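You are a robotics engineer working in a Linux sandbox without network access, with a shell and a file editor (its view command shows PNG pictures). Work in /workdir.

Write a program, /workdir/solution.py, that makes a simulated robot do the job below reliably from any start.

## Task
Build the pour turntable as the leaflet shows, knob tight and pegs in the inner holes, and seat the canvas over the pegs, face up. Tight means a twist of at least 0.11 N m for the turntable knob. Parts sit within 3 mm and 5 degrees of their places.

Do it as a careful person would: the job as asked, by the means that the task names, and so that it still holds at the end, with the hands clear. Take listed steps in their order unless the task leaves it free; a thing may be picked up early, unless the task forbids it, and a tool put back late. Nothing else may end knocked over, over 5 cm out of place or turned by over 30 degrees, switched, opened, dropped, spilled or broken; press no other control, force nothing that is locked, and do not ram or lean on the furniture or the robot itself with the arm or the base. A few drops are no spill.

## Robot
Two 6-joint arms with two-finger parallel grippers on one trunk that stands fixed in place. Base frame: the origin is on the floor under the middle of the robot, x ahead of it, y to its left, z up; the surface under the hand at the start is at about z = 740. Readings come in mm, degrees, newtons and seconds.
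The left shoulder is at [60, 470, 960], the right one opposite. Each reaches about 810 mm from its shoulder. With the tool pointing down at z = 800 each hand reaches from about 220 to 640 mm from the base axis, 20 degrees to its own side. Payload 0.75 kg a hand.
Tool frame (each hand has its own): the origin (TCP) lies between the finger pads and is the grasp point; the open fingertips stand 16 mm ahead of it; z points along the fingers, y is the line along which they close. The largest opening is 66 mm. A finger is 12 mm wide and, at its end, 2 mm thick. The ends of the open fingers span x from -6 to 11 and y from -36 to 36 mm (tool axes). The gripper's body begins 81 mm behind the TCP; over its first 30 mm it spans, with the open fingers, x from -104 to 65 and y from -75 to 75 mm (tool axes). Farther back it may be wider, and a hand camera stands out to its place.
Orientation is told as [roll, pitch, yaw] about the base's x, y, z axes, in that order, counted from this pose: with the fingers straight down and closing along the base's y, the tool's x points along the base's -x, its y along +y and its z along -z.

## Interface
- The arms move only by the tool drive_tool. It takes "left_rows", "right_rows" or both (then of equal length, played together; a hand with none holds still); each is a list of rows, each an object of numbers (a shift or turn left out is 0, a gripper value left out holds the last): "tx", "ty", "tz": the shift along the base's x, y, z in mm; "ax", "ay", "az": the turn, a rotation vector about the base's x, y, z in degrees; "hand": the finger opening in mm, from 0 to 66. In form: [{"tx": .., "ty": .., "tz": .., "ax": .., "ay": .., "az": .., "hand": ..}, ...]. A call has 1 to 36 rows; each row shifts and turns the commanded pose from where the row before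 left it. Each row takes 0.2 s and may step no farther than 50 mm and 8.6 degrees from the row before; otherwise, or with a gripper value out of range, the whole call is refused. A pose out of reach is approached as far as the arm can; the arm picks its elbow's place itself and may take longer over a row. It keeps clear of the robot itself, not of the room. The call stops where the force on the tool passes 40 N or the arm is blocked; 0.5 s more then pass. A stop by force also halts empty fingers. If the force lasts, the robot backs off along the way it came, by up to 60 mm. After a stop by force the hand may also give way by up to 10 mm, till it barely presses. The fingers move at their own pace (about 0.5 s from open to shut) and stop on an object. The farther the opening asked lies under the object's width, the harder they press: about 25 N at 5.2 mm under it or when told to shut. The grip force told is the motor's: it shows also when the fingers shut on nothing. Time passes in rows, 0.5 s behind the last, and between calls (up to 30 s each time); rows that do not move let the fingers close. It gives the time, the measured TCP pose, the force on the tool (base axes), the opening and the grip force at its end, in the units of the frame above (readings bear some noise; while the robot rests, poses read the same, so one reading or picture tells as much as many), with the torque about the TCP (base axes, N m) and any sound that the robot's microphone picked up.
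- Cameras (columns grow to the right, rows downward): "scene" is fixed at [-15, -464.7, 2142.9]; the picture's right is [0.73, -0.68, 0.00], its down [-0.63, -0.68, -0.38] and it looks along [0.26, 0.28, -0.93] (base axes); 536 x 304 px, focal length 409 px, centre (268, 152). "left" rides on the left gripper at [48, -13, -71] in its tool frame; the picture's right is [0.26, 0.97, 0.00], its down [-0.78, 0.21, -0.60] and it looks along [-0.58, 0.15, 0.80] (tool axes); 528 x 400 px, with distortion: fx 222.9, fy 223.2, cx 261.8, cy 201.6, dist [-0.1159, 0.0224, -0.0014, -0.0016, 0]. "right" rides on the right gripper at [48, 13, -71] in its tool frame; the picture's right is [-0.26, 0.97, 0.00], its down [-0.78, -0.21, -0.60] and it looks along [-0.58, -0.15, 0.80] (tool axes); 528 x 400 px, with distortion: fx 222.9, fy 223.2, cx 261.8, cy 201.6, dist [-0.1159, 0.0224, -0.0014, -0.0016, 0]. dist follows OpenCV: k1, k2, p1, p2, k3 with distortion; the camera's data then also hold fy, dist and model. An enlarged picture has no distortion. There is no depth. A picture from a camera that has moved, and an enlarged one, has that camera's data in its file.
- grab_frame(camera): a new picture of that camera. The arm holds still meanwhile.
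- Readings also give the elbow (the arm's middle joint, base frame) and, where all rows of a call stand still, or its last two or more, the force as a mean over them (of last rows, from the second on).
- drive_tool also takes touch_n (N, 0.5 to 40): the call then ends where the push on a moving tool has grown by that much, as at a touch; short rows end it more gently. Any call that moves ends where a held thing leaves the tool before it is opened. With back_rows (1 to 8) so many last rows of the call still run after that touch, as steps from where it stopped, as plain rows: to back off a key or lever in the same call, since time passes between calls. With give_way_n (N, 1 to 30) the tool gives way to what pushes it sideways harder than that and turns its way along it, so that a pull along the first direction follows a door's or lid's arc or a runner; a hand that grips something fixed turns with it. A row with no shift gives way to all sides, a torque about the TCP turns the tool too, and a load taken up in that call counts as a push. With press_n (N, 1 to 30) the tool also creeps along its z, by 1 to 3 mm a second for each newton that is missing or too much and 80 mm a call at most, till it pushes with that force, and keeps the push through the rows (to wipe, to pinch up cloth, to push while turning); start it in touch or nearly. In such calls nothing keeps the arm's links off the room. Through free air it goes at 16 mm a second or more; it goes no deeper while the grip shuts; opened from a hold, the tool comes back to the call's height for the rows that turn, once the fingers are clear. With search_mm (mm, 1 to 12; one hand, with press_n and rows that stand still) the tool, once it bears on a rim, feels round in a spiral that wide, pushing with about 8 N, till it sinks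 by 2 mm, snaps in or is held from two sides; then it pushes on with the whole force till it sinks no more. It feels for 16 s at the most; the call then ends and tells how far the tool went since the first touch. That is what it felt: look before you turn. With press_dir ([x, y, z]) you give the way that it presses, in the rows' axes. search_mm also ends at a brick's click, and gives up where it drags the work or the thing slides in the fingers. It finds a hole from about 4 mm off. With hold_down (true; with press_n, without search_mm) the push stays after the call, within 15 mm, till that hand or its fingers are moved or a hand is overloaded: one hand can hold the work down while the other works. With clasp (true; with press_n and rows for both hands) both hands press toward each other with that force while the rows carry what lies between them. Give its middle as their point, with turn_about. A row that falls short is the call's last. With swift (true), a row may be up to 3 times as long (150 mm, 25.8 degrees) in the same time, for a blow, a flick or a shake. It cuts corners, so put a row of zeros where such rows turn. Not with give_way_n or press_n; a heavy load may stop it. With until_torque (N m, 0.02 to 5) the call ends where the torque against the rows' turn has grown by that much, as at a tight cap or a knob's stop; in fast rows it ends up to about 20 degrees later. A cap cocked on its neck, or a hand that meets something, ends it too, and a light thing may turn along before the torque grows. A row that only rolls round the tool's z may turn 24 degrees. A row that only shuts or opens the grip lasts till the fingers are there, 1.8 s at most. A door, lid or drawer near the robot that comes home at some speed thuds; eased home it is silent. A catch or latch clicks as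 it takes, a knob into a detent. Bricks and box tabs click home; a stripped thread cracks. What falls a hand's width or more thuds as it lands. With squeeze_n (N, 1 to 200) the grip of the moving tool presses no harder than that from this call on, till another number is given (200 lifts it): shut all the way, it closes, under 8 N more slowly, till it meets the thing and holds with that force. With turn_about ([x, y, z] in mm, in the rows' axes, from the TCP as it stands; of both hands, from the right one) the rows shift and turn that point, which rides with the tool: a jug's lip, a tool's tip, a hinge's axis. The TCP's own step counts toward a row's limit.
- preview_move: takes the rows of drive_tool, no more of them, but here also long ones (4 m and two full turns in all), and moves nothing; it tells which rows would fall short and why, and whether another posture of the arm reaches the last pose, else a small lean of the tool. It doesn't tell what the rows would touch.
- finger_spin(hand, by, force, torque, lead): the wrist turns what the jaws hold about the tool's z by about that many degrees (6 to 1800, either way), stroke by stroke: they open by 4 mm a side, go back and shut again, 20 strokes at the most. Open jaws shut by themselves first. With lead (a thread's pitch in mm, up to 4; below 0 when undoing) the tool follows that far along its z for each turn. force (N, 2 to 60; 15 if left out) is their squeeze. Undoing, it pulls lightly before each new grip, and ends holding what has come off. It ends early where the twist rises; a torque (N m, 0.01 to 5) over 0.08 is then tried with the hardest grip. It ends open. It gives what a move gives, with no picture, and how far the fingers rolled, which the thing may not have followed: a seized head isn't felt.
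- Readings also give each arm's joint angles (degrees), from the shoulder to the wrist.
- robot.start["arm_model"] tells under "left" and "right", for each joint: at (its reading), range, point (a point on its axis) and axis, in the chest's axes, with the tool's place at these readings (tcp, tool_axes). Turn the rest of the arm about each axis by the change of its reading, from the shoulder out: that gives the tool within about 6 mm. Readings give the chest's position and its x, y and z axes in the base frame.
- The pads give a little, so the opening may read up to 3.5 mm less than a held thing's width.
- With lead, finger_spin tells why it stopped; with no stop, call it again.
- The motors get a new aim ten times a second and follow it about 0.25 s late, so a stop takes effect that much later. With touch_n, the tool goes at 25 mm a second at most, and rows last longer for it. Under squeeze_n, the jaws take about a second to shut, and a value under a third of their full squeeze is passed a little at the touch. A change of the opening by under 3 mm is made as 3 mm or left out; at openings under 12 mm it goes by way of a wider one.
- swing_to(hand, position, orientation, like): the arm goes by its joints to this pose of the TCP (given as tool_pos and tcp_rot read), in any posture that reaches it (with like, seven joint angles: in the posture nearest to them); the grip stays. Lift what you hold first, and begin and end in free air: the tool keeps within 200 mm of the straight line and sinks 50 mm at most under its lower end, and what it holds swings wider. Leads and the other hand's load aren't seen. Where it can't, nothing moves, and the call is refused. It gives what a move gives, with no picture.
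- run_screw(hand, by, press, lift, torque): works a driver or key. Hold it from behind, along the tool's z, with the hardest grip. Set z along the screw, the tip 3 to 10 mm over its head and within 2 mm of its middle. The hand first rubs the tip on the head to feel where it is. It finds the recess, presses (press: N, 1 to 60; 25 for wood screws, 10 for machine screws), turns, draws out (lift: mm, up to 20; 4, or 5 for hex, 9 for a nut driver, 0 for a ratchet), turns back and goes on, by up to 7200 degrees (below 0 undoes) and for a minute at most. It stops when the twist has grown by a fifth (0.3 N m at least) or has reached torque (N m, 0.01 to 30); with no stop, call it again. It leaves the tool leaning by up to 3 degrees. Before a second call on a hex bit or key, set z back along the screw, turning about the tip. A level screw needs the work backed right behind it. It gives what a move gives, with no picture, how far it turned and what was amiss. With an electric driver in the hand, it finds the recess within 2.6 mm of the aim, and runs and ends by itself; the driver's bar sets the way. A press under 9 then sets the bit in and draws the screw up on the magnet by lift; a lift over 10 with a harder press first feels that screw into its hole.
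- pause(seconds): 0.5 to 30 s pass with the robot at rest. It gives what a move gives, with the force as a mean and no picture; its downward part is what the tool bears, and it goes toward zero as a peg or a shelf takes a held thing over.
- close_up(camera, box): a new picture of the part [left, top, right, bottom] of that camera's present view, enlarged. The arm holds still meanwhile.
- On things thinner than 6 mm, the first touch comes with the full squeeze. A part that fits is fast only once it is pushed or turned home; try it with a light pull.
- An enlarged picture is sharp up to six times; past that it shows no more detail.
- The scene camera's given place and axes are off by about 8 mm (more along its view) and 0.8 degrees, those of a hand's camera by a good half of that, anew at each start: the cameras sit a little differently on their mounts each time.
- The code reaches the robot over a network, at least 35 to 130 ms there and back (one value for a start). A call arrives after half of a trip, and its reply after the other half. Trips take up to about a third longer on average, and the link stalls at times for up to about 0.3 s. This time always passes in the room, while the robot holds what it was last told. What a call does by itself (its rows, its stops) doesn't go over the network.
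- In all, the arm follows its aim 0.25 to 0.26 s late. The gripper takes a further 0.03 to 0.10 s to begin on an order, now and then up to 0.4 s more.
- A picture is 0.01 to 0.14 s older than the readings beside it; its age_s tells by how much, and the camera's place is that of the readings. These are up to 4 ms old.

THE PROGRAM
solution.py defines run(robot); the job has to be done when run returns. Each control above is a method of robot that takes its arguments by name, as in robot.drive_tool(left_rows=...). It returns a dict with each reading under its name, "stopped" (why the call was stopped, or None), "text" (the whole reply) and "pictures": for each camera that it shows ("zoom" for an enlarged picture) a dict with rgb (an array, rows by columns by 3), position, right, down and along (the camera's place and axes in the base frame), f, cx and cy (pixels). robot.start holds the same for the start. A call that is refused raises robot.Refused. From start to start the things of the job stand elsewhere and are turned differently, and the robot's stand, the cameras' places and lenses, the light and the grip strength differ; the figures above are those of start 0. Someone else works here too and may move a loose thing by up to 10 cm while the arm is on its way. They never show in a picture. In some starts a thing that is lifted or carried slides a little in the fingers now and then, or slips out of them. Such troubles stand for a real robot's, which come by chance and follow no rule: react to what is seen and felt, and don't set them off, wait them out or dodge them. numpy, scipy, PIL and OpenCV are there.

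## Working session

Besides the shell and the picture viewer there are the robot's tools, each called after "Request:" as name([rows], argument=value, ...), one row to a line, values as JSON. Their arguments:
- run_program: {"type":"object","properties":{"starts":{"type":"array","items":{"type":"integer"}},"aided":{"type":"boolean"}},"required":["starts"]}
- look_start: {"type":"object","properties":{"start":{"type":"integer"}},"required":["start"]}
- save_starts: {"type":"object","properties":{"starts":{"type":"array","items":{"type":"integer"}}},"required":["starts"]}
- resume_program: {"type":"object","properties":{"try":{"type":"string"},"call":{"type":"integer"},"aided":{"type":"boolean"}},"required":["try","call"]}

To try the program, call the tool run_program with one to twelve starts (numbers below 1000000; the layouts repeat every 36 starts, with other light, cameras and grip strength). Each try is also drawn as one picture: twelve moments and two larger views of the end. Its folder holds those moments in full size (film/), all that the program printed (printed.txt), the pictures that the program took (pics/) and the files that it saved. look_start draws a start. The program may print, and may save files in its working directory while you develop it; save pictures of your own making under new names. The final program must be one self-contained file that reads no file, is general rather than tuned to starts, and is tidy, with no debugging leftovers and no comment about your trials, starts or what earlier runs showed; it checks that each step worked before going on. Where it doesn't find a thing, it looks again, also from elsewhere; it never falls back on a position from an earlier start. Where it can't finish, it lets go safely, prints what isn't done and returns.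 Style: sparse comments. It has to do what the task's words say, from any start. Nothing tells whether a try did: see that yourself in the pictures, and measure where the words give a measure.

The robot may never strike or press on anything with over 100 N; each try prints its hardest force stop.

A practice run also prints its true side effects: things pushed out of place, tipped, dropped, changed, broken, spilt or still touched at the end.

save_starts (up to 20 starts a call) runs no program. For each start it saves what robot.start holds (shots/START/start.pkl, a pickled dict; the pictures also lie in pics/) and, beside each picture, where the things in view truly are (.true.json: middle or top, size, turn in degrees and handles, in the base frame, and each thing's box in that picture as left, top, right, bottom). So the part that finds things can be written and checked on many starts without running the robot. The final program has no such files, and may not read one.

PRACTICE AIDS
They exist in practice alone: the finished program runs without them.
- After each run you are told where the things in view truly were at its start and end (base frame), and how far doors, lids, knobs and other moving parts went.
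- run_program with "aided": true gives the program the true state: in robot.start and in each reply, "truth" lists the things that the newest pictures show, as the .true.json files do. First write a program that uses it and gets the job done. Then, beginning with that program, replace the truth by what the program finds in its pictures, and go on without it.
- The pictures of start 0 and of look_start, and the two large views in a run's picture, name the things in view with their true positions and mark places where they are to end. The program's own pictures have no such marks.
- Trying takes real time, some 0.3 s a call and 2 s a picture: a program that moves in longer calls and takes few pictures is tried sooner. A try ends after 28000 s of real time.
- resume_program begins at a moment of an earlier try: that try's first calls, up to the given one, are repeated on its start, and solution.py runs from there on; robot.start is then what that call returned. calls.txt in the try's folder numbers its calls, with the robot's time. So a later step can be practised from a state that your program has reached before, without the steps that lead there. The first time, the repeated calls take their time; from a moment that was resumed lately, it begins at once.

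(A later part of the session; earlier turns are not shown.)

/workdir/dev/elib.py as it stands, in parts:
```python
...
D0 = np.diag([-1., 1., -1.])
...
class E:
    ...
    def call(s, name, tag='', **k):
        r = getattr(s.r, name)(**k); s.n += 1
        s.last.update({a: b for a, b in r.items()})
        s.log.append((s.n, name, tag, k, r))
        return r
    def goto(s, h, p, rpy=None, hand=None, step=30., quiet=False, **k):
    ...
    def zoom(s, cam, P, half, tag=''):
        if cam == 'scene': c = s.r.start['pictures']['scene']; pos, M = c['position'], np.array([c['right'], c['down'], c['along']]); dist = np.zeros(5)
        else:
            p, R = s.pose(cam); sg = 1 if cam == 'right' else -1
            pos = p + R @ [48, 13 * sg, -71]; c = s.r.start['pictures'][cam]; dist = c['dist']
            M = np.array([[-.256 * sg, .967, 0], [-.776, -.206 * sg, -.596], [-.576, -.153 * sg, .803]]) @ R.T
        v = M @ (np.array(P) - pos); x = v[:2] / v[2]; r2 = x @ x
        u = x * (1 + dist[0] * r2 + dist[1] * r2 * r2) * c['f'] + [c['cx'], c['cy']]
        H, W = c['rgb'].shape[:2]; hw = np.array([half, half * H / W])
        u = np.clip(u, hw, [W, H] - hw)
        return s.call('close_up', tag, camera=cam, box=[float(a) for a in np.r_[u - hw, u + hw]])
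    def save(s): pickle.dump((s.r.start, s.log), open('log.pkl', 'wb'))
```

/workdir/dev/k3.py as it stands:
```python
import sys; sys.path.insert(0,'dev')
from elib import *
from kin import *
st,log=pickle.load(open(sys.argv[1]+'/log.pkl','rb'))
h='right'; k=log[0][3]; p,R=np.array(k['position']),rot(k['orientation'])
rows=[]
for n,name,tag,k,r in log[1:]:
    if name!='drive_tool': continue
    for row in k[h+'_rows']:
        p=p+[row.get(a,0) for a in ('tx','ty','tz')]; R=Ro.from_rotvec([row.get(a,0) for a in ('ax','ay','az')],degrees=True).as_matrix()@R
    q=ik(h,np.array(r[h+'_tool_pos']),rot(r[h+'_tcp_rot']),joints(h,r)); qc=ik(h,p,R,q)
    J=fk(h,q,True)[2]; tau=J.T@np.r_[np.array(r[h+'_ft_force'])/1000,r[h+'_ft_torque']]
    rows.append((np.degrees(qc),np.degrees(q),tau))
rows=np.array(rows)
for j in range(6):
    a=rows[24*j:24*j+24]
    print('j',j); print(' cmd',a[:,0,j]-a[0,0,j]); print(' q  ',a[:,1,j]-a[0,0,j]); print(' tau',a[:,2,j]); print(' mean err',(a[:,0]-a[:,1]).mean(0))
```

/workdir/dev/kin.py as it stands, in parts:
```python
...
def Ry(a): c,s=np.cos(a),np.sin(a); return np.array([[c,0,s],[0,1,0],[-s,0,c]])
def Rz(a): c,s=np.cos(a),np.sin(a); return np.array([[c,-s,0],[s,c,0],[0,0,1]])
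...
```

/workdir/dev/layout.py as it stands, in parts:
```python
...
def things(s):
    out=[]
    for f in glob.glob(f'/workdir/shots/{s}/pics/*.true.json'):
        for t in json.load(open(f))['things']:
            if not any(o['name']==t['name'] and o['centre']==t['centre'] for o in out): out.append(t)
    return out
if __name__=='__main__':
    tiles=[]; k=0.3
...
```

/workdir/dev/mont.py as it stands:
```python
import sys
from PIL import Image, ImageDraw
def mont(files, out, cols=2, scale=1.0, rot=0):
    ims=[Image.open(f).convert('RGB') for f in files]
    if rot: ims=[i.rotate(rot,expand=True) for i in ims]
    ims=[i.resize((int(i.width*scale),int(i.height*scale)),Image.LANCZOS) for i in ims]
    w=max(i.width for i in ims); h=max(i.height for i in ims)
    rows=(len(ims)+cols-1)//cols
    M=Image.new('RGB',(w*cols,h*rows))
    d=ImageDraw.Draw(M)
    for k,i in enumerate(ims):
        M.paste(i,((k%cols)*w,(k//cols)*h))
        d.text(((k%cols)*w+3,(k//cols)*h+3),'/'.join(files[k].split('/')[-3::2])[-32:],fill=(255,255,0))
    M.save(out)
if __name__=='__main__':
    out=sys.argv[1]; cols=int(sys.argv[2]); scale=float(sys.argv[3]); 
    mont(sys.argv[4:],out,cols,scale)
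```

View /workdir/view/a.png

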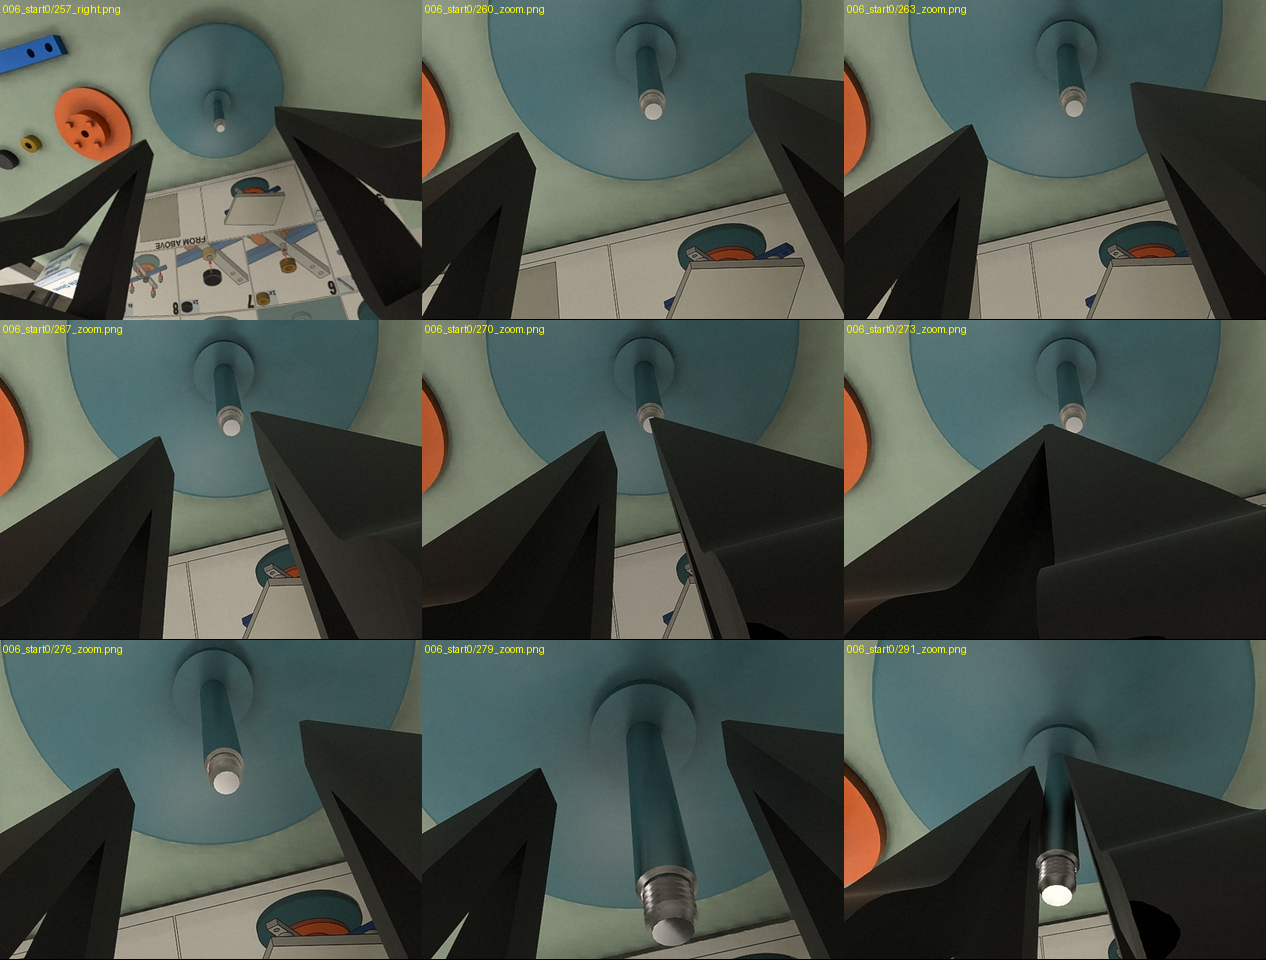

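```bash
cd /workdir; sed -i 's/in log\[1:\]:/in log[1:193]:/' dev/k3.py; python3 dev/k3.py runs/006_start0
```

```text
j 0
 cmd [ 0.   0.3  0.6  0.9  1.2  1.5  1.2  0.9  0.6  0.3  0.  -0.3 -0.6 -0.9 -1.2 -1.5 -1.8 -2.1 -1.8 -1.5 -1.2 -0.9 -0.6 -0.3]
 q   [-0.07  0.15  0.4   0.74  1.16  1.44  1.31  1.    0.65  0.27  0.14 -0.13 -0.57 -0.87 -0.93 -1.4  -1.7  -1.94 -1.9  -1.67 -1.44 -0.98 -0.72 -0.58]
 tau [-0.13 -0.18  0.22 -0.23  0.11 -0.38  0.01  0.6   0.16  0.07  0.03 -0.05 -0.07  0.1   0.15  0.38  0.06 -0.23 -0.64 -0.26 -0.28  0.12 -0.09 -0.12]
 mean err [ 0.02 -0.6  -0.41  0.01  0.08  0.04]
j 1
 cmd [ 0.   0.4  0.8  1.2  1.6  2.   1.6  1.2  0.8  0.4  0.  -0.4 -0.8 -1.2 -1.6 -2.  -2.4 -2.8 -2.4 -2.  -1.6 -1.2 -0.8 -0.4]
 q   [ 0.29  0.82  0.95  1.44  1.83  2.27  2.24  2.26  2.23  2.21  2.17  2.15  2.08  1.58  1.14  0.58  0.22  0.01 -0.01 -0.04 -0.02 -0.01 -0.06  0.03]
 tau [-0.65  0.75 -0.6  -0.52 -0.37 -0.38  0.54 -1.01  0.81  1.18  0.3   0.1   1.44  0.84  0.68  0.19 -0.31  1.17  0.73  0.21 -0.32 -0.73  0.06  0.99]
 mean err [ 0.07 -1.5  -0.33  0.03  0.   -0.06]
j 2
 cmd [ 0.   0.4  0.8  1.2  1.6  2.   1.6  1.2  0.8  0.4  0.  -0.4 -0.8 -1.2 -1.6 -2.  -2.4 -2.8 -2.4 -2.  -1.6 -1.2 -0.8 -0.4]
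 q   [-0.07  0.4   0.85  1.22  1.88  1.96  1.94  2.03  1.27  1.19  0.51  0.29 -0.19 -0.56 -1.14 -1.21 -1.55 -2.41 -2.16 -2.06 -1.36 -1.4  -0.73 -0.26]
 tau [ 0.23  0.28 -0.9   0.65 -1.52 -1.16  2.57  1.7   2.97  2.48  2.48  1.77  2.4   2.27  2.32  1.68  1.71  2.7  -1.29 -0.84 -0.18 -0.41 -0.57 -1.36]
 mean err [-0.01 -0.62 -0.34  0.08 -0.05 -0.11]
j 3
 cmd [ 0.   0.5  1.   1.5  2.   2.5  2.   1.5  1.   0.5 -0.  -0.5 -1.  -1.5 -2.  -2.5 -3.  -3.5 -3.  -2.5 -2.  -1.5 -1.  -0.5]
 q   [-0.1   0.41  0.55  1.14  1.79  2.38  2.29  1.65  0.94  0.71  0.07 -0.02 -0.67 -1.32 -1.91 -2.   -2.68 -3.27 -3.13 -2.54 -2.34 -1.58 -1.32 -0.73]
 tau [ 0.22  0.05 -0.18 -0.22  0.13  0.04  0.21  0.06 -0.02  0.05  0.17 -0.18  0.35  0.12 -0.11  0.12  0.17  0.    0.11 -0.07 -0.05  0.02  0.05 -0.08]
 mean err [ 0.04 -0.8  -0.31 -0.01  0.07  0.09]
j 4
 cmd [ 0.   0.5  1.   1.5  2.   2.5  2.   1.5  1.   0.5 -0.  -0.5 -1.  -1.5 -2.  -2.5 -3.  -3.5 -3.  -2.5 -2.  -1.5 -1.  -0.5]
 q   [-0.22  0.14  0.66  1.11  1.56  1.92  2.2   1.5   1.26  0.5   0.55 -0.04 -0.57 -1.33 -1.43 -2.03 -2.62 -3.32 -3.31 -2.56 -2.13 -1.91 -1.26 -1.11]
 tau [-0.55  0.18 -0.09  0.35 -0.63 -0.87  1.01 -0.46  0.54 -0.1   1.08  0.88  0.88 -0.35  0.84  0.87  0.22 -0.07 -0.23  0.59  0.83 -0.81  0.71 -0.53]
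 mean err [ 0.03 -0.94 -0.32  0.07  0.02  0.12]
j 5
 cmd [ 0.   0.5  1.   1.5  2.   2.5  2.   1.5  1.   0.5  0.  -0.5 -1.  -1.5 -2.  -2.5 -3.  -3.5 -3.  -2.5 -2.  -1.5 -1.  -0.5]
 q   [-0.45  0.68  0.69  1.19  1.76  2.19  2.18  1.92  1.66  0.75  0.47 -0.35 -0.88 -1.06 -1.87 -2.42 -2.73 -2.9  -2.89 -2.39 -2.41 -1.61 -1.25 -0.75]
 tau [-0.01 -0.02  0.01  0.03  0.    0.01 -0.02  0.03  0.01 -0.01 -0.    0.03  0.    0.02  0.01 -0.01  0.04  0.02  0.03 -0.01  0.03 -0.03 -0.03  0.03]
 mean err [-0.01 -1.01 -0.34  0.03  0.01 -0.06]
```

```bash
cd /workdir; cat > dev/vis.py <<'EOF'
import numpy as np, cv2
from scipy.spatial.transform import Rotation as Ro
from scipy.ndimage import map_coordinates

def pose(R=np.eye(3), p=(0, 0, 0)):
    T = np.eye(4); T[:3, :3] = R; T[:3, 3] = p; return T
def inv(T): return pose(T[:3, :3].T, -T[:3, :3].T @ T[:3, 3])
def app(T, P): return np.asarray(P, float) @ T[:3, :3].T + T[:3, 3]
def rv(v): return cv2.Rodrigues(np.asarray(v, float))[0]

class Pic:
    def __init__(s, d):
        s.rgb = np.asarray(d['rgb']); s.h, s.w = s.rgb.shape[:2]
        s.f = np.array([d['f'], d.get('fy', d['f'])]); s.c = np.array([d['cx'], d['cy']])
        s.dist = np.asarray(d.get('dist', np.zeros(5)), float)
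        U, _, V = np.linalg.svd(np.array([d['right'], d['down'], d['along']]).T)
        s.T = pose(U @ V, d['position'])
        s.img = cv2.GaussianBlur(np.sqrt(s.rgb.astype(np.float32) + 4), (0, 0), 0.8)
    def project(s, P):
        x = P[..., :2] / np.maximum(P[..., 2:], 1.)
        if s.dist.any():
            k1, k2, p1, p2 = s.dist[:4]; r2 = np.minimum((x * x).sum(-1, keepdims=True), 4.); a, b = x[..., :1], x[..., 1:]
            x = x * (1 + k1 * r2 + k2 * r2 * r2) + np.concatenate([2 * p1 * a * b + p2 * (r2 + 2 * a * a), p1 * (r2 + 2 * b * b) + 2 * p2 * a * b], -1)
        return x * s.f + s.c - 0.5
    def sample(s, uv):
        uv = uv.astype(np.float32)
        return cv2.remap(s.img, uv[..., 0], uv[..., 1], cv2.INTER_CUBIC, borderMode=cv2.BORDER_REPLICATE)

def circle(r, z, n=60, c=(0, 0)):
    a = np.arange(n) * 2 * np.pi / n; o = np.zeros(n)
    return np.c_[c[0] + r * np.cos(a), c[1] + r * np.sin(a), o + z], np.c_[-np.sin(a), np.cos(a), o]
def line(a, b, n):
    a, b = np.array(a, float), np.array(b, float); t = (np.arange(n)[:, None] + .5) / n
    return a + t * (b - a), np.tile((b - a) / np.linalg.norm(b - a), (n, 1))
def flanks(r, z0, z1, eye, n=10):
    d = np.hypot(*eye[:2])
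    if d < r * 1.05: return np.zeros((0, 3)), np.zeros((0, 3))
    a0, da = np.arctan2(eye[1], eye[0]), np.arccos(r / d)
    L = [line([r * np.cos(a), r * np.sin(a), z0], [r * np.cos(a), r * np.sin(a), z1], n) for a in (a0 - da, a0 + da)]
    return np.vstack([l[0] for l in L]), np.vstack([l[1] for l in L])
def hits_cyl(eye, P, r, z0, z1):
    d = P - eye; a = (d[:, :2] ** 2).sum(1) + 1e-9; b = d[:, :2] @ eye[:2]; c = eye[:2] @ eye[:2] - r * r
    q = b * b - a * c; sq = np.sqrt(np.maximum(q, 0)); dz = np.where(np.abs(d[:, 2]) < 1e-9, 1e-9, d[:, 2])
    ta, tb = (z0 - eye[2]) / dz, (z1 - eye[2]) / dz
    lo = np.maximum(np.maximum((-b - sq) / a, np.minimum(ta, tb)), 0); hi = np.minimum(np.minimum((-b + sq) / a, np.maximum(ta, tb)), 1)
    return (q > 0) & (hi > lo)

def edges(pic, uv, nrm, reach):
    t = np.arange(-reach - 2, reach + 2.01, 0.5); tan = nrm[:, ::-1] * [1, -1]
    prof = sum(pic.sample(uv[:, None] + t[None, :, None] * nrm[:, None] + k * tan[:, None]) for k in (-1.5, 0, 1.5)) / 3
    g = np.linalg.norm(prof[:, 2:] - prof[:, :-2], axis=2); t = t[1:-1]
    peak = (g[:, 1:-1] >= g[:, :-2]) & (g[:, 1:-1] > g[:, 2:])
    sc = np.where(peak, np.sqrt(g[:, 1:-1]) * np.exp(-0.5 * (t[1:-1] / (0.8 * reach)) ** 2), 0)
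    i = sc.argmax(1) + 1; k = np.arange(len(uv)); a, b, c = g[k, i - 1], g[k, i], g[k, i + 1]
    return t[i] + 0.25 * (a - c) / np.minimum(a - 2 * b + c, -1e-6), np.where(sc.max(1) > 0, b, 0)

def normals(pic, C, D):
    uv = pic.project(C); t = pic.project(C + 0.05 * D) - uv; t /= np.linalg.norm(t, axis=1, keepdims=True) + 1e-12
    return uv, t[:, ::-1] * [1, -1]
def inside(pic, uv, m=3): return (uv[:, 0] > m) & (uv[:, 1] > m) & (uv[:, 0] < pic.w - 1 - m) & (uv[:, 1] < pic.h - 1 - m)

def fit(pic, T, model, reaches=(25, 15, 10, 6, 4, 3, 2), prior=(0.1, 0.1, 1e-3, 20, 20, 20), mask=None):
    T0 = T.copy(); x = np.zeros(6); W = np.diag(1 / np.array(prior) ** 2)
    at = lambda x: T0 @ pose(rv(x[:3]), x[3:])
    for reach in reaches:
        T = at(x); P, D = model(inv(T)[:3, 3])
        uv, n = normals(pic, app(T, P), D @ T[:3, :3].T); ok = inside(pic, uv)
        if mask is not None: ok[ok] &= ~mask[uv[ok, 1].astype(int), uv[ok, 0].astype(int)]
        P, uv, n = P[ok], uv[ok], n[ok]
        off, g = edges(pic, uv, n, reach); tgt = uv + off[:, None] * n
        for it in range(4):
            res = lambda x: ((pic.project(app(at(x), P)) - tgt) * n).sum(1)
            r = res(x); J = np.array([(res(x + e * 1e-4) - r) / 1e-4 for e in np.eye(6)]).T
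            sg = max(0.35, reach / 6 / (1 + it)); w = np.clip(g / 0.25, 0, 1) / (1 + (r / sg) ** 2) / sg ** 2
            H = J.T @ (w[:, None] * J) + W; x = x - np.linalg.solve(H, J.T @ (w * r) + W @ x)
    return at(x), dict(P=P, tgt=tgt, n=n, r=r, g=g, cov=np.linalg.inv(H))

def overlay(pic, T, model, info=None, k=2):
    im = cv2.resize(np.ascontiguousarray(pic.rgb[..., ::-1]), None, fx=k, fy=k, interpolation=cv2.INTER_CUBIC)
    P, D = model(inv(T)[:3, 3])
    for u in pic.project(app(T, P)): cv2.circle(im, tuple(((u + .5) * k * 16 - 8).astype(int).tolist()), 16, (0, 0, 255), -1, cv2.LINE_AA, 4)
    return im
EOF
cat > dev/v1.py <<'EOF'
import sys; sys.path.insert(0,'dev')
from elib import *
from kin import *
from vis import *
st,log=pickle.load(open('runs/006_start0/log.pkl','rb'))
G=dict(zd=13.,rd=80.,rb=16.,zb=19.,rs=5.,zs=88.,rt=3.)
def mk(G):
    def model(eye):
        L=[circle(G['rd'],G['zd'],120),circle(G['rb'],G['zb'],40),flanks(G['rs'],25,85,eye,15),circle(G['rt'],100,24)]
        P=np.vstack([l[0] for l in L]); D=np.vstack([l[1] for l in L])
        ok=~hits_cyl(eye,P,4.8,19,88)&~hits_cyl(eye,P,3.9,88,98.5)
        return P[ok],D[ok]
    return model
B=pose(p=(501,-198,740))
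ims=[]
for n,name,tag,k,r in log:
    if name=='close_up' and tag=='pose':
        pic=Pic(r['pictures']['zoom']); T=inv(pic.T)@B
        mask=cv2.dilate((pic.rgb.max(2)<45).astype(np.uint8),np.ones((9,9)))>0
        T2,info=fit(pic,T,mk(G),mask=mask)
        print(n,(pic.T@T2)[:3,3],np.degrees((pic.T@T2)[:2,2]),np.median(np.abs(info['r'])))
        ims.append(overlay(pic,T2,mk(G),k=1))
cv2.imwrite('view/a.png',np.vstack([np.hstack([ims[j] for j in i]) for i in ((0,2,5),(11,12,13))]))
EOF
python3 dev/v1.py
```

```text
195 [ 498.18 -203.99  749.39] [-0.88  2.26] 0.16458671041537695
197 [ 498.41 -206.04  749.57] [-0.34  4.58] 0.5230408692493057
199 [ 498.29 -208.34  750.45] [1.38 5.45] 0.5213019901687972
201 [ 497.79 -208.42  749.92] [0.35 4.6 ] 0.4387005000062273
203 [ 499.2  -211.44  750.16] [1.03 5.  ] 0.4560593638512102
205 [ 499.56 -205.9   735.19] [-0.83  6.62] 0.5739830524161544
207 [ 498.13 -210.14  750.21] [1.57 4.19] 0.41041258736614283
209 [ 498.66 -206.05  749.22] [-0.66  2.32] 0.15831781579597218
211 [ 501.44 -204.32  748.71] [-1.22  3.88] 0.32732179237000947
213 [ 504.67 -204.6   748.4 ] [-0.45  4.89] 0.29912784350340277
215 [ 499.84 -202.54  748.84] [-2.02  2.05] 0.2763418978198007
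217 [ 498.88 -198.24  750.46] [-4.53  2.01] 0.5757359309485158
219 [ 501.79 -201.91  751.47] [-2.4   1.92] 0.2357582314967452
221 [ 495.7  -205.87  741.24] [0.72 2.39] 0.2050598026069243
223 [ 509.48 -204.45  740.59] [ 1.9  -0.13] 0.5840831269983084
225 [ 493.77 -205.87  747.39] [1.39 3.42] 0.4374359865271199
227 [ 499.49 -208.57  726.08] [-1.03  2.67] 0.7904541464398344
229 [ 499.18 -202.21  749.91] [-1.18  2.09] 0.19242680238935042
```

View /workdir/view/a.png

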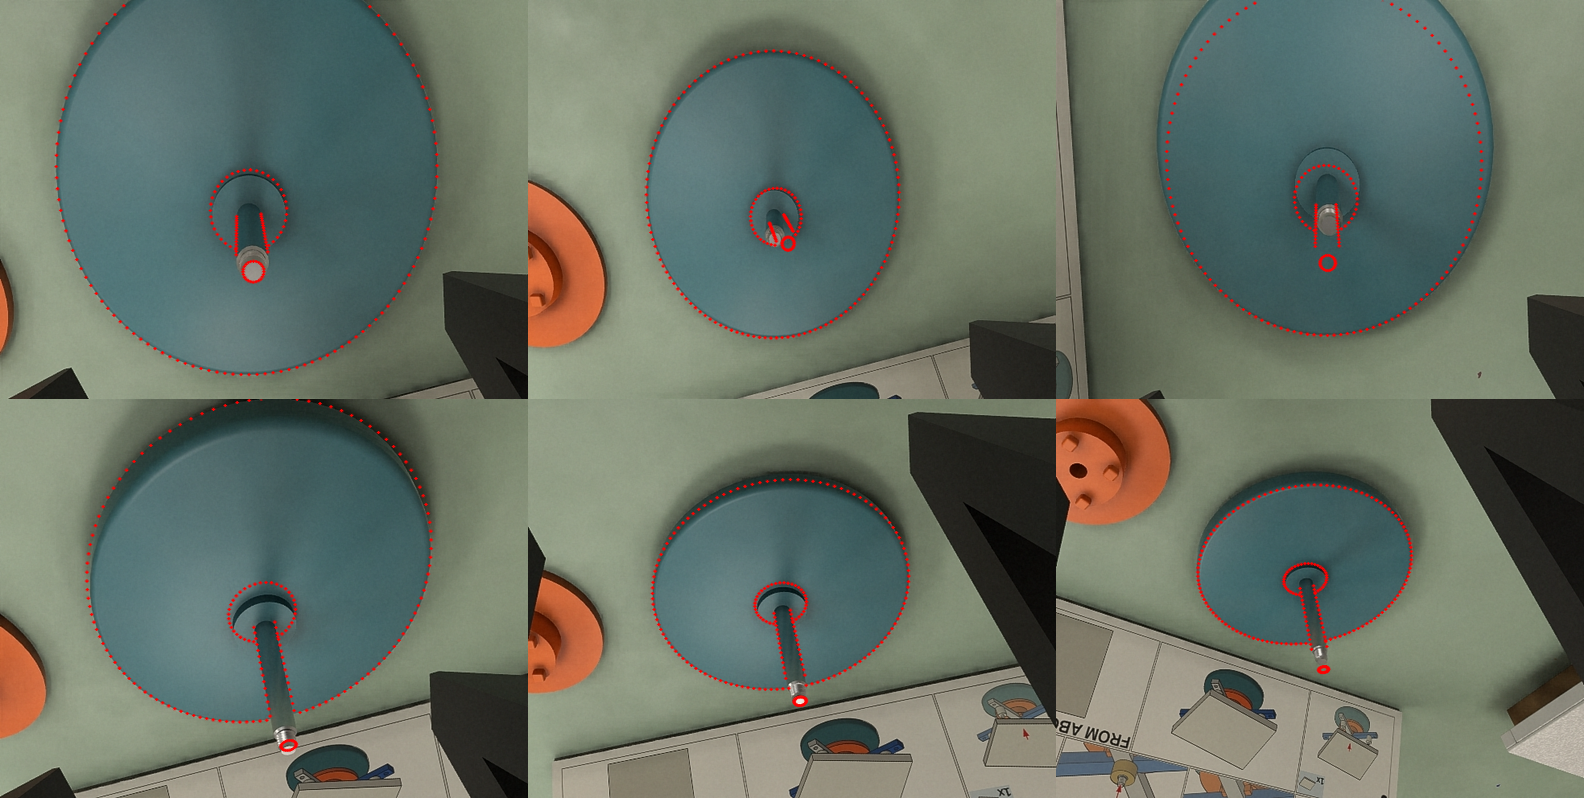

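```bash
cd /workdir; cat > dev/e3.py <<'EOF'
def toolR(az,tilt): return Rz(np.radians(az))@Ry(-np.radians(tilt))@D0
def swing(e,h,p,R):
    e.call('swing_to',hand=h,position=[float(a) for a in p],orientation=[float(a) for a in Ro.from_matrix(R@D0).as_euler('xyz',degrees=True)]); e.cmd[h]=(np.array(p,float),R)
def side(e,h,P,az,dist,z,shots,tilt=50):
    R=toolR(az,tilt); a=np.radians(az)
    C=np.array([P[0]-dist*np.cos(a),P[1]-dist*np.sin(a),z]); p=C-R@[48,13 if h=='right' else -13,-71]
    try:
        swing(e,h,[p[0],p[1],920],R)
    except Exception as x:
        print('no',P,x); return
    e.goto(h,p,R,step=20)
    for dz,half in shots: e.zoom(h,np.array(P)+[0,0,dz],half,'side')
    e.goto(h,[p[0],p[1],920],R,quiet=True)
def run(robot):
    e = E(robot)
    T = {t['name']: np.array(t['centre']) for t in robot.start['truth']}
    if T['turntable base'][0]==501:
        side(e,'right',T['turntable base'],20,200,800,[(0,130),(40,44),(-25,44)])
        side(e,'right',T['turntable hub'],10,170,785,[(0,85)])
        side(e,'right',T['brass collar'],0,130,780,[(0,44)],45)
        side(e,'right',T['turntable knob'],0,130,780,[(0,44)],45)
        side(e,'right',T['blue turntable arm'],0,130,780,[(0,44)],45)
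        side(e,'right',T['silver turntable arm'],20,130,790,[(0,44)],45)
        side(e,'right',T['thrust bearing'],-20,110,790,[(0,44)],40)
        for n in ('blue turntable arm','silver turntable arm'):
            swing(e,'right',T[n]+[30,0,200],toolR(0,0)); e.zoom('right',T[n],135,'top')
        swing(e,'right',[300,-400,1000],toolR(0,0))
        side(e,'left',[390,360,762],0,130,780,[(0,50)],45)
        side(e,'left',[465,260,780],-90,200,775,[(0,160),(0,70)],45)
        side(e,'left',[285,185,760],-90,180,790,[(0,60)],45)
    else:
        for az,d,z,t in ((-60,110,850,20),(-90,110,800,40),(0,70,880,0)):
            side(e,'left',[375,215,751],az,d,z,[(0,60),(0,200)],t)
    e.save()
EOF
cat dev/elib.py dev/kin.py dev/e3.py > solution.py
```

```text
(no output)
```

Request:
run_program(starts=[0,2], aided=true)

```text
start 0: the program ran to its end; ended at 68 s after 48 calls; force stops 0; side effects: none; picture: runs/007_start0/film.png
truly, at the start (base frame, mm): turntable base middle [501.0, -198.0, 790.0], turned 95.0 degrees; thrust bearing middle [273.0, -528.0, 746.0], turned 94.0 degrees; turntable hub middle [489.0, -374.0, 756.0], turned 75.0 degrees; blue turntable arm middle [374.0, -481.0, 746.0], turned -96.0 degrees; silver turntable arm middle [279.0, -153.0, 746.0], turned 94.0 degrees; brass collar middle [480.0, -493.0, 746.0], turned 42.0 degrees; canvas peg middle [390.0, 360.0, 762.0], turned -59.0 degrees; canvas peg middle [285.0, 185.0, 767.0], turned -90.0 degrees; canvas peg middle [285.0, 135.0, 767.0], turned -90.0 degrees; canvas peg middle [415.0, 15.0, 762.0], turned 83.0 degrees; class canvas middle [465.0, 160.0, 793.0], turned -90.0 degrees; turntable knob middle [490.0, -566.0, 747.0], turned 80.0 degrees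; turntable leaflet middle [719.0, -207.0, 873.0], turned -90.0 degrees
truly, at the end (base frame, mm): turntable base middle [501.0, -198.0, 790.0], turned 95.0 degrees; thrust bearing middle [273.0, -528.0, 746.0], turned 94.0 degrees; turntable hub middle [489.0, -374.0, 756.0], turned 75.0 degrees; blue turntable arm middle [374.0, -481.0, 746.0], turned -96.0 degrees; silver turntable arm middle [279.0, -153.0, 746.0], turned 94.0 degrees; brass collar middle [480.0, -493.0, 746.0], turned 42.0 degrees; canvas peg middle [390.0, 360.0, 762.0], turned -59.0 degrees; canvas peg middle [285.0, 185.0, 767.0], turned -90.0 degrees; canvas peg middle [285.0, 135.0, 767.0], turned -90.0 degrees; canvas peg middle [415.0, 15.0, 762.0], turned 83.0 degrees; class canvas middle [465.0, 160.0, 793.0], turned -90.0 degrees; turntable knob middle [490.0, -566.0, 747.0], turned 80.0 degrees
2 right cmd [ 397.61 -249.47  791.13] err [-4.01 -2.43 -1.83] rerr [-0.65  0.83  0.02] F [-2.2, -1.0, 3.5] w 66.0 None t 4.6
8 right cmd [ 407.79 -401.52  776.13] err [-5.29 -0.78 -1.93] rerr [-0.37  0.95 -0.13] F [-2.8, 0.0, 5.1] w 66.0 None t 10.9
12 right cmd [ 434.15 -506.    763.74] err [-3.85  0.1   0.16] rerr [1.01 1.09 0.28] F [-2.6, 1.4, 4.1] w 66.0 None t 16.8
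16 right cmd [ 444.15 -579.    763.74] err [-5.45  1.4  -2.14] rerr [ 0.07  1.   -0.13] F [-2.8, 1.6, 4.0] w 66.0 None t 22.4
20 right cmd [ 328.15 -494.    763.74] err [ 0.65  0.   57.56] rerr [ 0.49 -0.    0.19] F [1.5, 0.0, 4.5] w 66.0 None t 27.8
24 right cmd [ 240.36 -180.9   773.74] err [-0.46 -0.1  54.06] rerr [ 0.13  0.05 -0.26] F [-0.4, 0.5, 3.4] w 66.0 None t 34.7
28 right cmd [ 242.63 -530.78  766.46] err [ -0.43  -0.32 122.64] rerr [-0.32 -0.2   0.01] F [-3.7, 1.6, 5.6] w 66.0 None t 40.9
37 left cmd [344.15 373.   763.74] err [-1.85  0.8  20.06] rerr [ 2.95  0.67 -2.12] F [-0.4, 1.2, 6.3] w 66.0 None t 53.5
41 left cmd [478.   375.85 758.74] err [-5.2  -0.45 -1.74] rerr [ 0.1   0.92 -0.42] F [-4.6, -1.1, 3.8] w 66.0 None t 60.6
46 left cmd [298.   280.85 773.74] err [-2.7   0.85  0.56] rerr [0.1  0.64 0.16] F [-3.4, 1.1, 3.8] w 66.0 None t 66.5

start 2: the program ran to its end; ended at 18 s after 15 calls; force stops 0; side effects: none; picture: runs/007_start2/film.png
truly, at the start (base frame, mm): turntable base middle [507.0, -143.0, 790.0], turned -102.0 degrees; thrust bearing middle [449.0, -314.0, 746.0], turned -84.0 degrees; turntable hub middle [528.0, -426.0, 756.0], turned -2.0 degrees; blue turntable arm middle [301.0, -388.0, 746.0], turned -91.0 degrees; silver turntable arm middle [400.0, -441.0, 746.0], turned -91.0 degrees; brass collar middle [701.0, -498.0, 746.0], turned 51.0 degrees; canvas peg middle [378.0, 335.0, 762.0], turned 100.0 degrees; canvas peg middle [375.0, 215.0, 751.0], turned -91.0 degrees; canvas peg middle [382.0, 42.0, 762.0], turned -18.0 degrees; canvas peg middle [379.0, -243.0, 762.0], turned 36.0 degrees; class canvas middle [515.0, 160.0, 793.0], turned -90.0 degrees; turntable knob middle [704.0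, -268.0, 747.0], turned -171.0 degrees
truly, at the end (base frame, mm): turntable base middle [507.0, -143.0, 790.0], turned -102.0 degrees; thrust bearing middle [449.0, -314.0, 746.0], turned -84.0 degrees; turntable hub middle [528.0, -426.0, 756.0], turned -2.0 degrees; blue turntable arm middle [301.0, -388.0, 746.0], turned -91.0 degrees; silver turntable arm middle [400.0, -441.0, 746.0], turned -91.0 degrees; brass collar middle [701.0, -498.0, 746.0], turned 51.0 degrees; canvas peg middle [378.0, 335.0, 762.0], turned 100.0 degrees; canvas peg middle [375.0, 215.0, 751.0], turned -91.0 degrees; canvas peg middle [382.0, 42.0, 762.0], turned -18.0 degrees; canvas peg middle [379.0, -243.0, 762.0], turned 36.0 degrees; class canvas middle [517.0, 187.0, 793.0], turned -89.0 degrees; turntable knob middle [704.0, -268.0, 747.0], turned -171.0 degrees
2 left cmd [365.95 256.67 799.7 ] err [ 0.15 -0.97  0.8 ] rerr [ 0.04  0.13 -0.43] F [1.4, -1.1, 2.7] w 66.1 None t 4.0
7 left cmd [388.   242.59 776.46] err [1.9  0.91 8.14] rerr [-0.6  -0.68 -0.22] F [-8.6, 8.1, 19.4] w 65.0 None t 9.8
12 left cmd [353. 228. 809.] err [-0.6  0.6 -0.3] rerr [ 0.3  0.2 -0.1] F [1.9, -1.2, 3.1] w 66.1 None t 16.2
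```

```bash
cd /workdir; python3 - <<'EOF'
import pickle
st,log=pickle.load(open('runs/007_start0/log.pkl','rb'))
for n,name,tag,k,r in log:
    if n in (20,24,28,37):
        h='left' if n==37 else 'right'
        print(n,r[h+'_joint angles'],r[h+'_elbow'],[l for l in r['text'].split('\n') if not l.startswith(('left_','right_','chest','clock'))])
EOF
python3 dev/mont.py view/a.png 3 1.0 $(ls runs/007_start0/pics/*zoom.png)
```

```text
20 [-11.4, 2.5, 0.0, 166.4, 164.8, 34.2, -175.2] [130.9, -484.0, 1256.9] ['right hand out of reach, approached as far as the arm can: row 6 (row 6: joint 6 at its end (1 is at the shoulder); short by 18.0 mm and 0.0 degrees)', "right joints allow a turn about the tool's z of: [130.0, 0.0]"]
24 [78.9, 11.8, 0.0, 143.4, 86.8, -37.4, -36.2] [83.0, -353.0, 1241.0] ["right hand out of reach, approached as far as the arm can: row 6 (row 6: the arm would meet the robot's body; short by 17.0 mm and 0.0 degrees)", "right joints allow a turn about the tool's z of: [30.0, 0.0]"]
28 [-15.0, -50.5, 0.0, 171.7, -10.4, 19.0, 13.5] [-127.1, -420.0, 1196.9] ["right hand out of reach, approached as far as the arm can: row 2 (row 2: the arm would meet the robot's body; short by 6.0 mm and 0.0 degrees)", "right joints allow a turn about the tool's z of: [40.0, 0.0]"]
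37 [34.5, 18.5, 0.0, 157.3, -141.8, 40.9, 172.0] [185.1, 383.9, 1226.0] ['left hand out of reach, approached as far as the arm can: row 8 (row 8: joint 6 at its end (1 is at the shoulder); short by 21.0 mm and 1.0 degrees)', "left joints allow a turn about the tool's z of: [350.0, 0.0]"]
```

View /workdir/view/a.png

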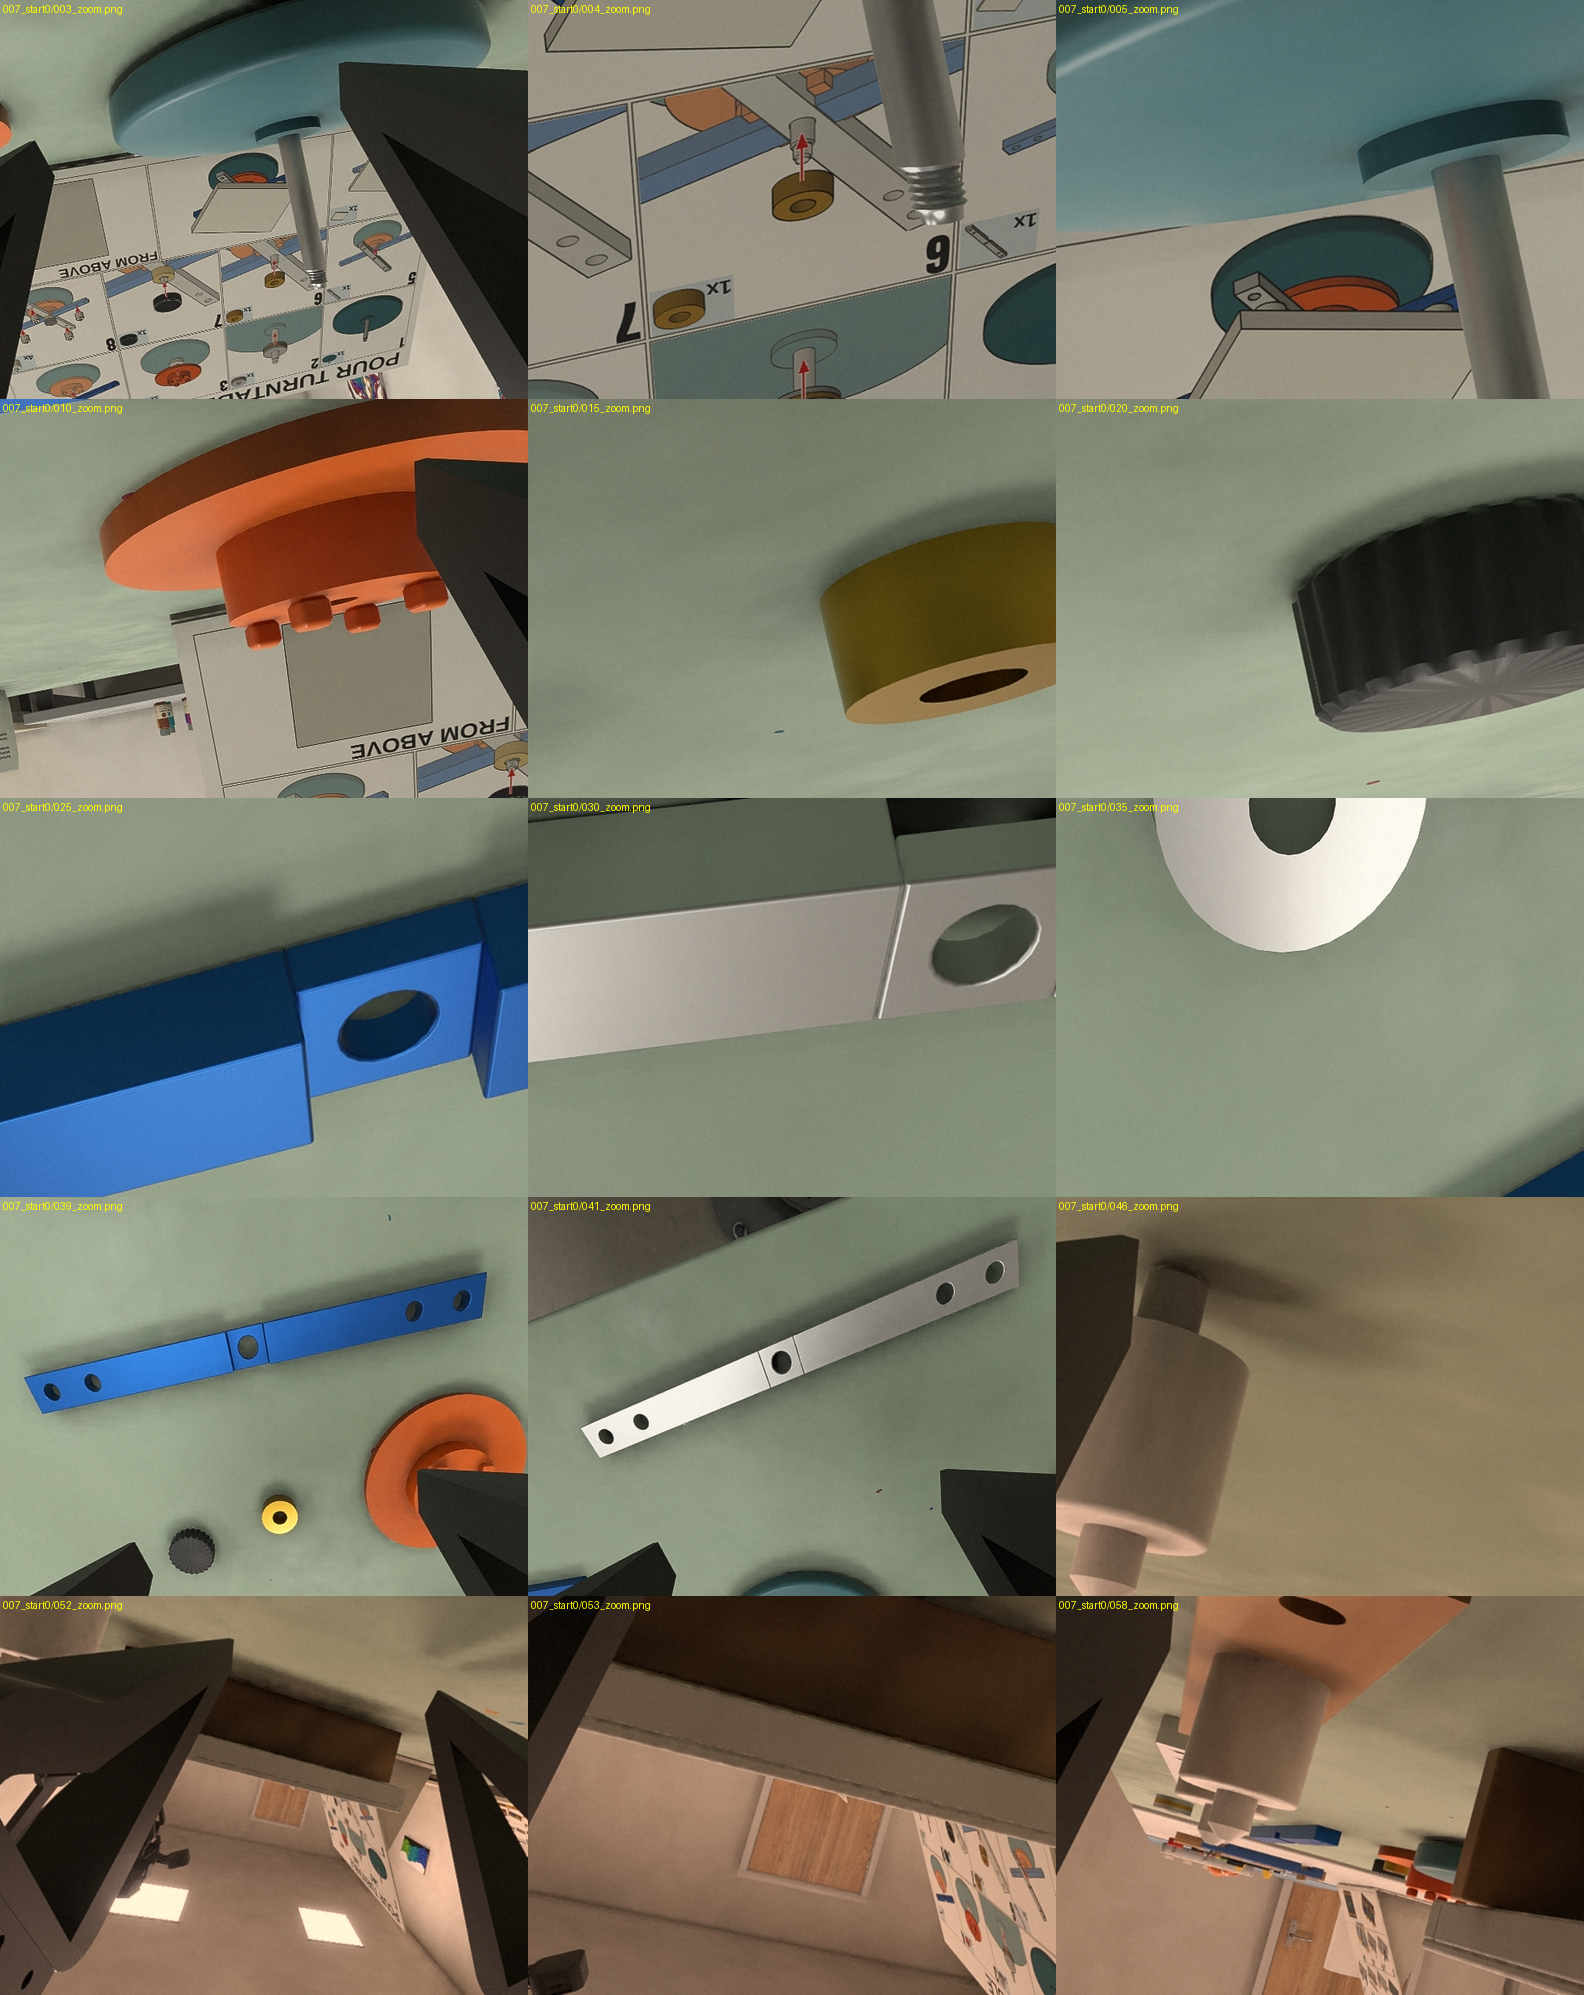

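```bash
cd /workdir
cat > dev/rect.py <<'EOF'
import sys; sys.path.insert(0,'dev')
from elib import *
from vis import *
def rect(pic,O,u,v,ur,vr,k,grid=5):
    a,b=np.meshgrid(np.arange(ur[0],ur[1],1/k),np.arange(vr[1],vr[0],-1/k))
    P=np.array(O)+a[...,None]*np.array(u)+b[...,None]*np.array(v)
    uv=pic.project(app(inv(pic.T),P)).astype(np.float32)
    im=cv2.remap(np.ascontiguousarray(pic.rgb[...,::-1]),uv[...,0],uv[...,1],cv2.INTER_CUBIC)
    im=(255*(im/255.)**.7).astype(np.uint8); o=im.copy()
    for x in range(int(np.ceil(ur[0]/grid))*grid,int(ur[1]),grid):
        X=int(round((x-ur[0])*k)); cv2.line(o,(X,0),(X,im.shape[0]),(0,255,255)); 
        if x%(2*grid)==0: cv2.putText(im,str(x),(X+1,10),0,.35,(0,0,255)); cv2.putText(o,str(x),(X+1,10),0,.35,(0,0,255))
    for y in range(int(np.ceil(vr[0]/grid))*grid,int(vr[1]),grid):
        Y=int(round((vr[1]-y)*k)); cv2.line(o,(0,Y),(im.shape[1],Y),(0,255,255)); cv2.putText(im,str(y),(0,Y-1),0,.35,(0,0,255)); cv2.putText(o,str(y),(0,Y-1),0,.35,(0,0,255))
    return cv2.addWeighted(im,.7,o,.3,0)
def siderect(pic,O,ur,vr,k,grid=5):
    d=np.array(O)-pic.T[:3,3]; d[2]=0; d/=np.linalg.norm(d)
    return rect(pic,O,[d[1],-d[0],0],[0,0,1],ur,vr,k,grid)
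def tile(ims,cols):
    w=max(i.shape[1] for i in ims); h=max(i.shape[0] for i in ims)
    ims=[cv2.copyMakeBorder(i,0,h-i.shape[0],0,w-i.shape[1],0) for i in ims]
    while len(ims)%cols: ims.append(ims[0]*0)
    return np.vstack([np.hstack(ims[i:i+cols]) for i in range(0,len(ims),cols)])
def pics(run,tag=None):
    st,log=pickle.load(open(f'runs/{run}/log.pkl','rb'))
    return [Pic(r['pictures']['zoom']) for n,name,t,k,r in log if name=='close_up' and (tag is None or t==tag)]
if __name__=='__main__':
    p=pics('007_start0')
    ims=[siderect(p[1],[501,-198,740],(-25,5),(75,115),10),siderect(p[2],[501,-198,740],(-30,20),(15,55),10),siderect(p[3],[489,-374,740],(-70,60),(-5,50),4),siderect(p[11],[390,360,740],(-5,45),(-5,60),7),siderect(p[14],[285,185,740],(-15,35),(0,65),7)]
    q=pics('007_start2'); ims.append(q[4].rgb[...,::-1])
    cv2.imwrite('view/a.png',tile(ims,3))
EOF
python3 dev/rect.py
```

```text
(no output)
```

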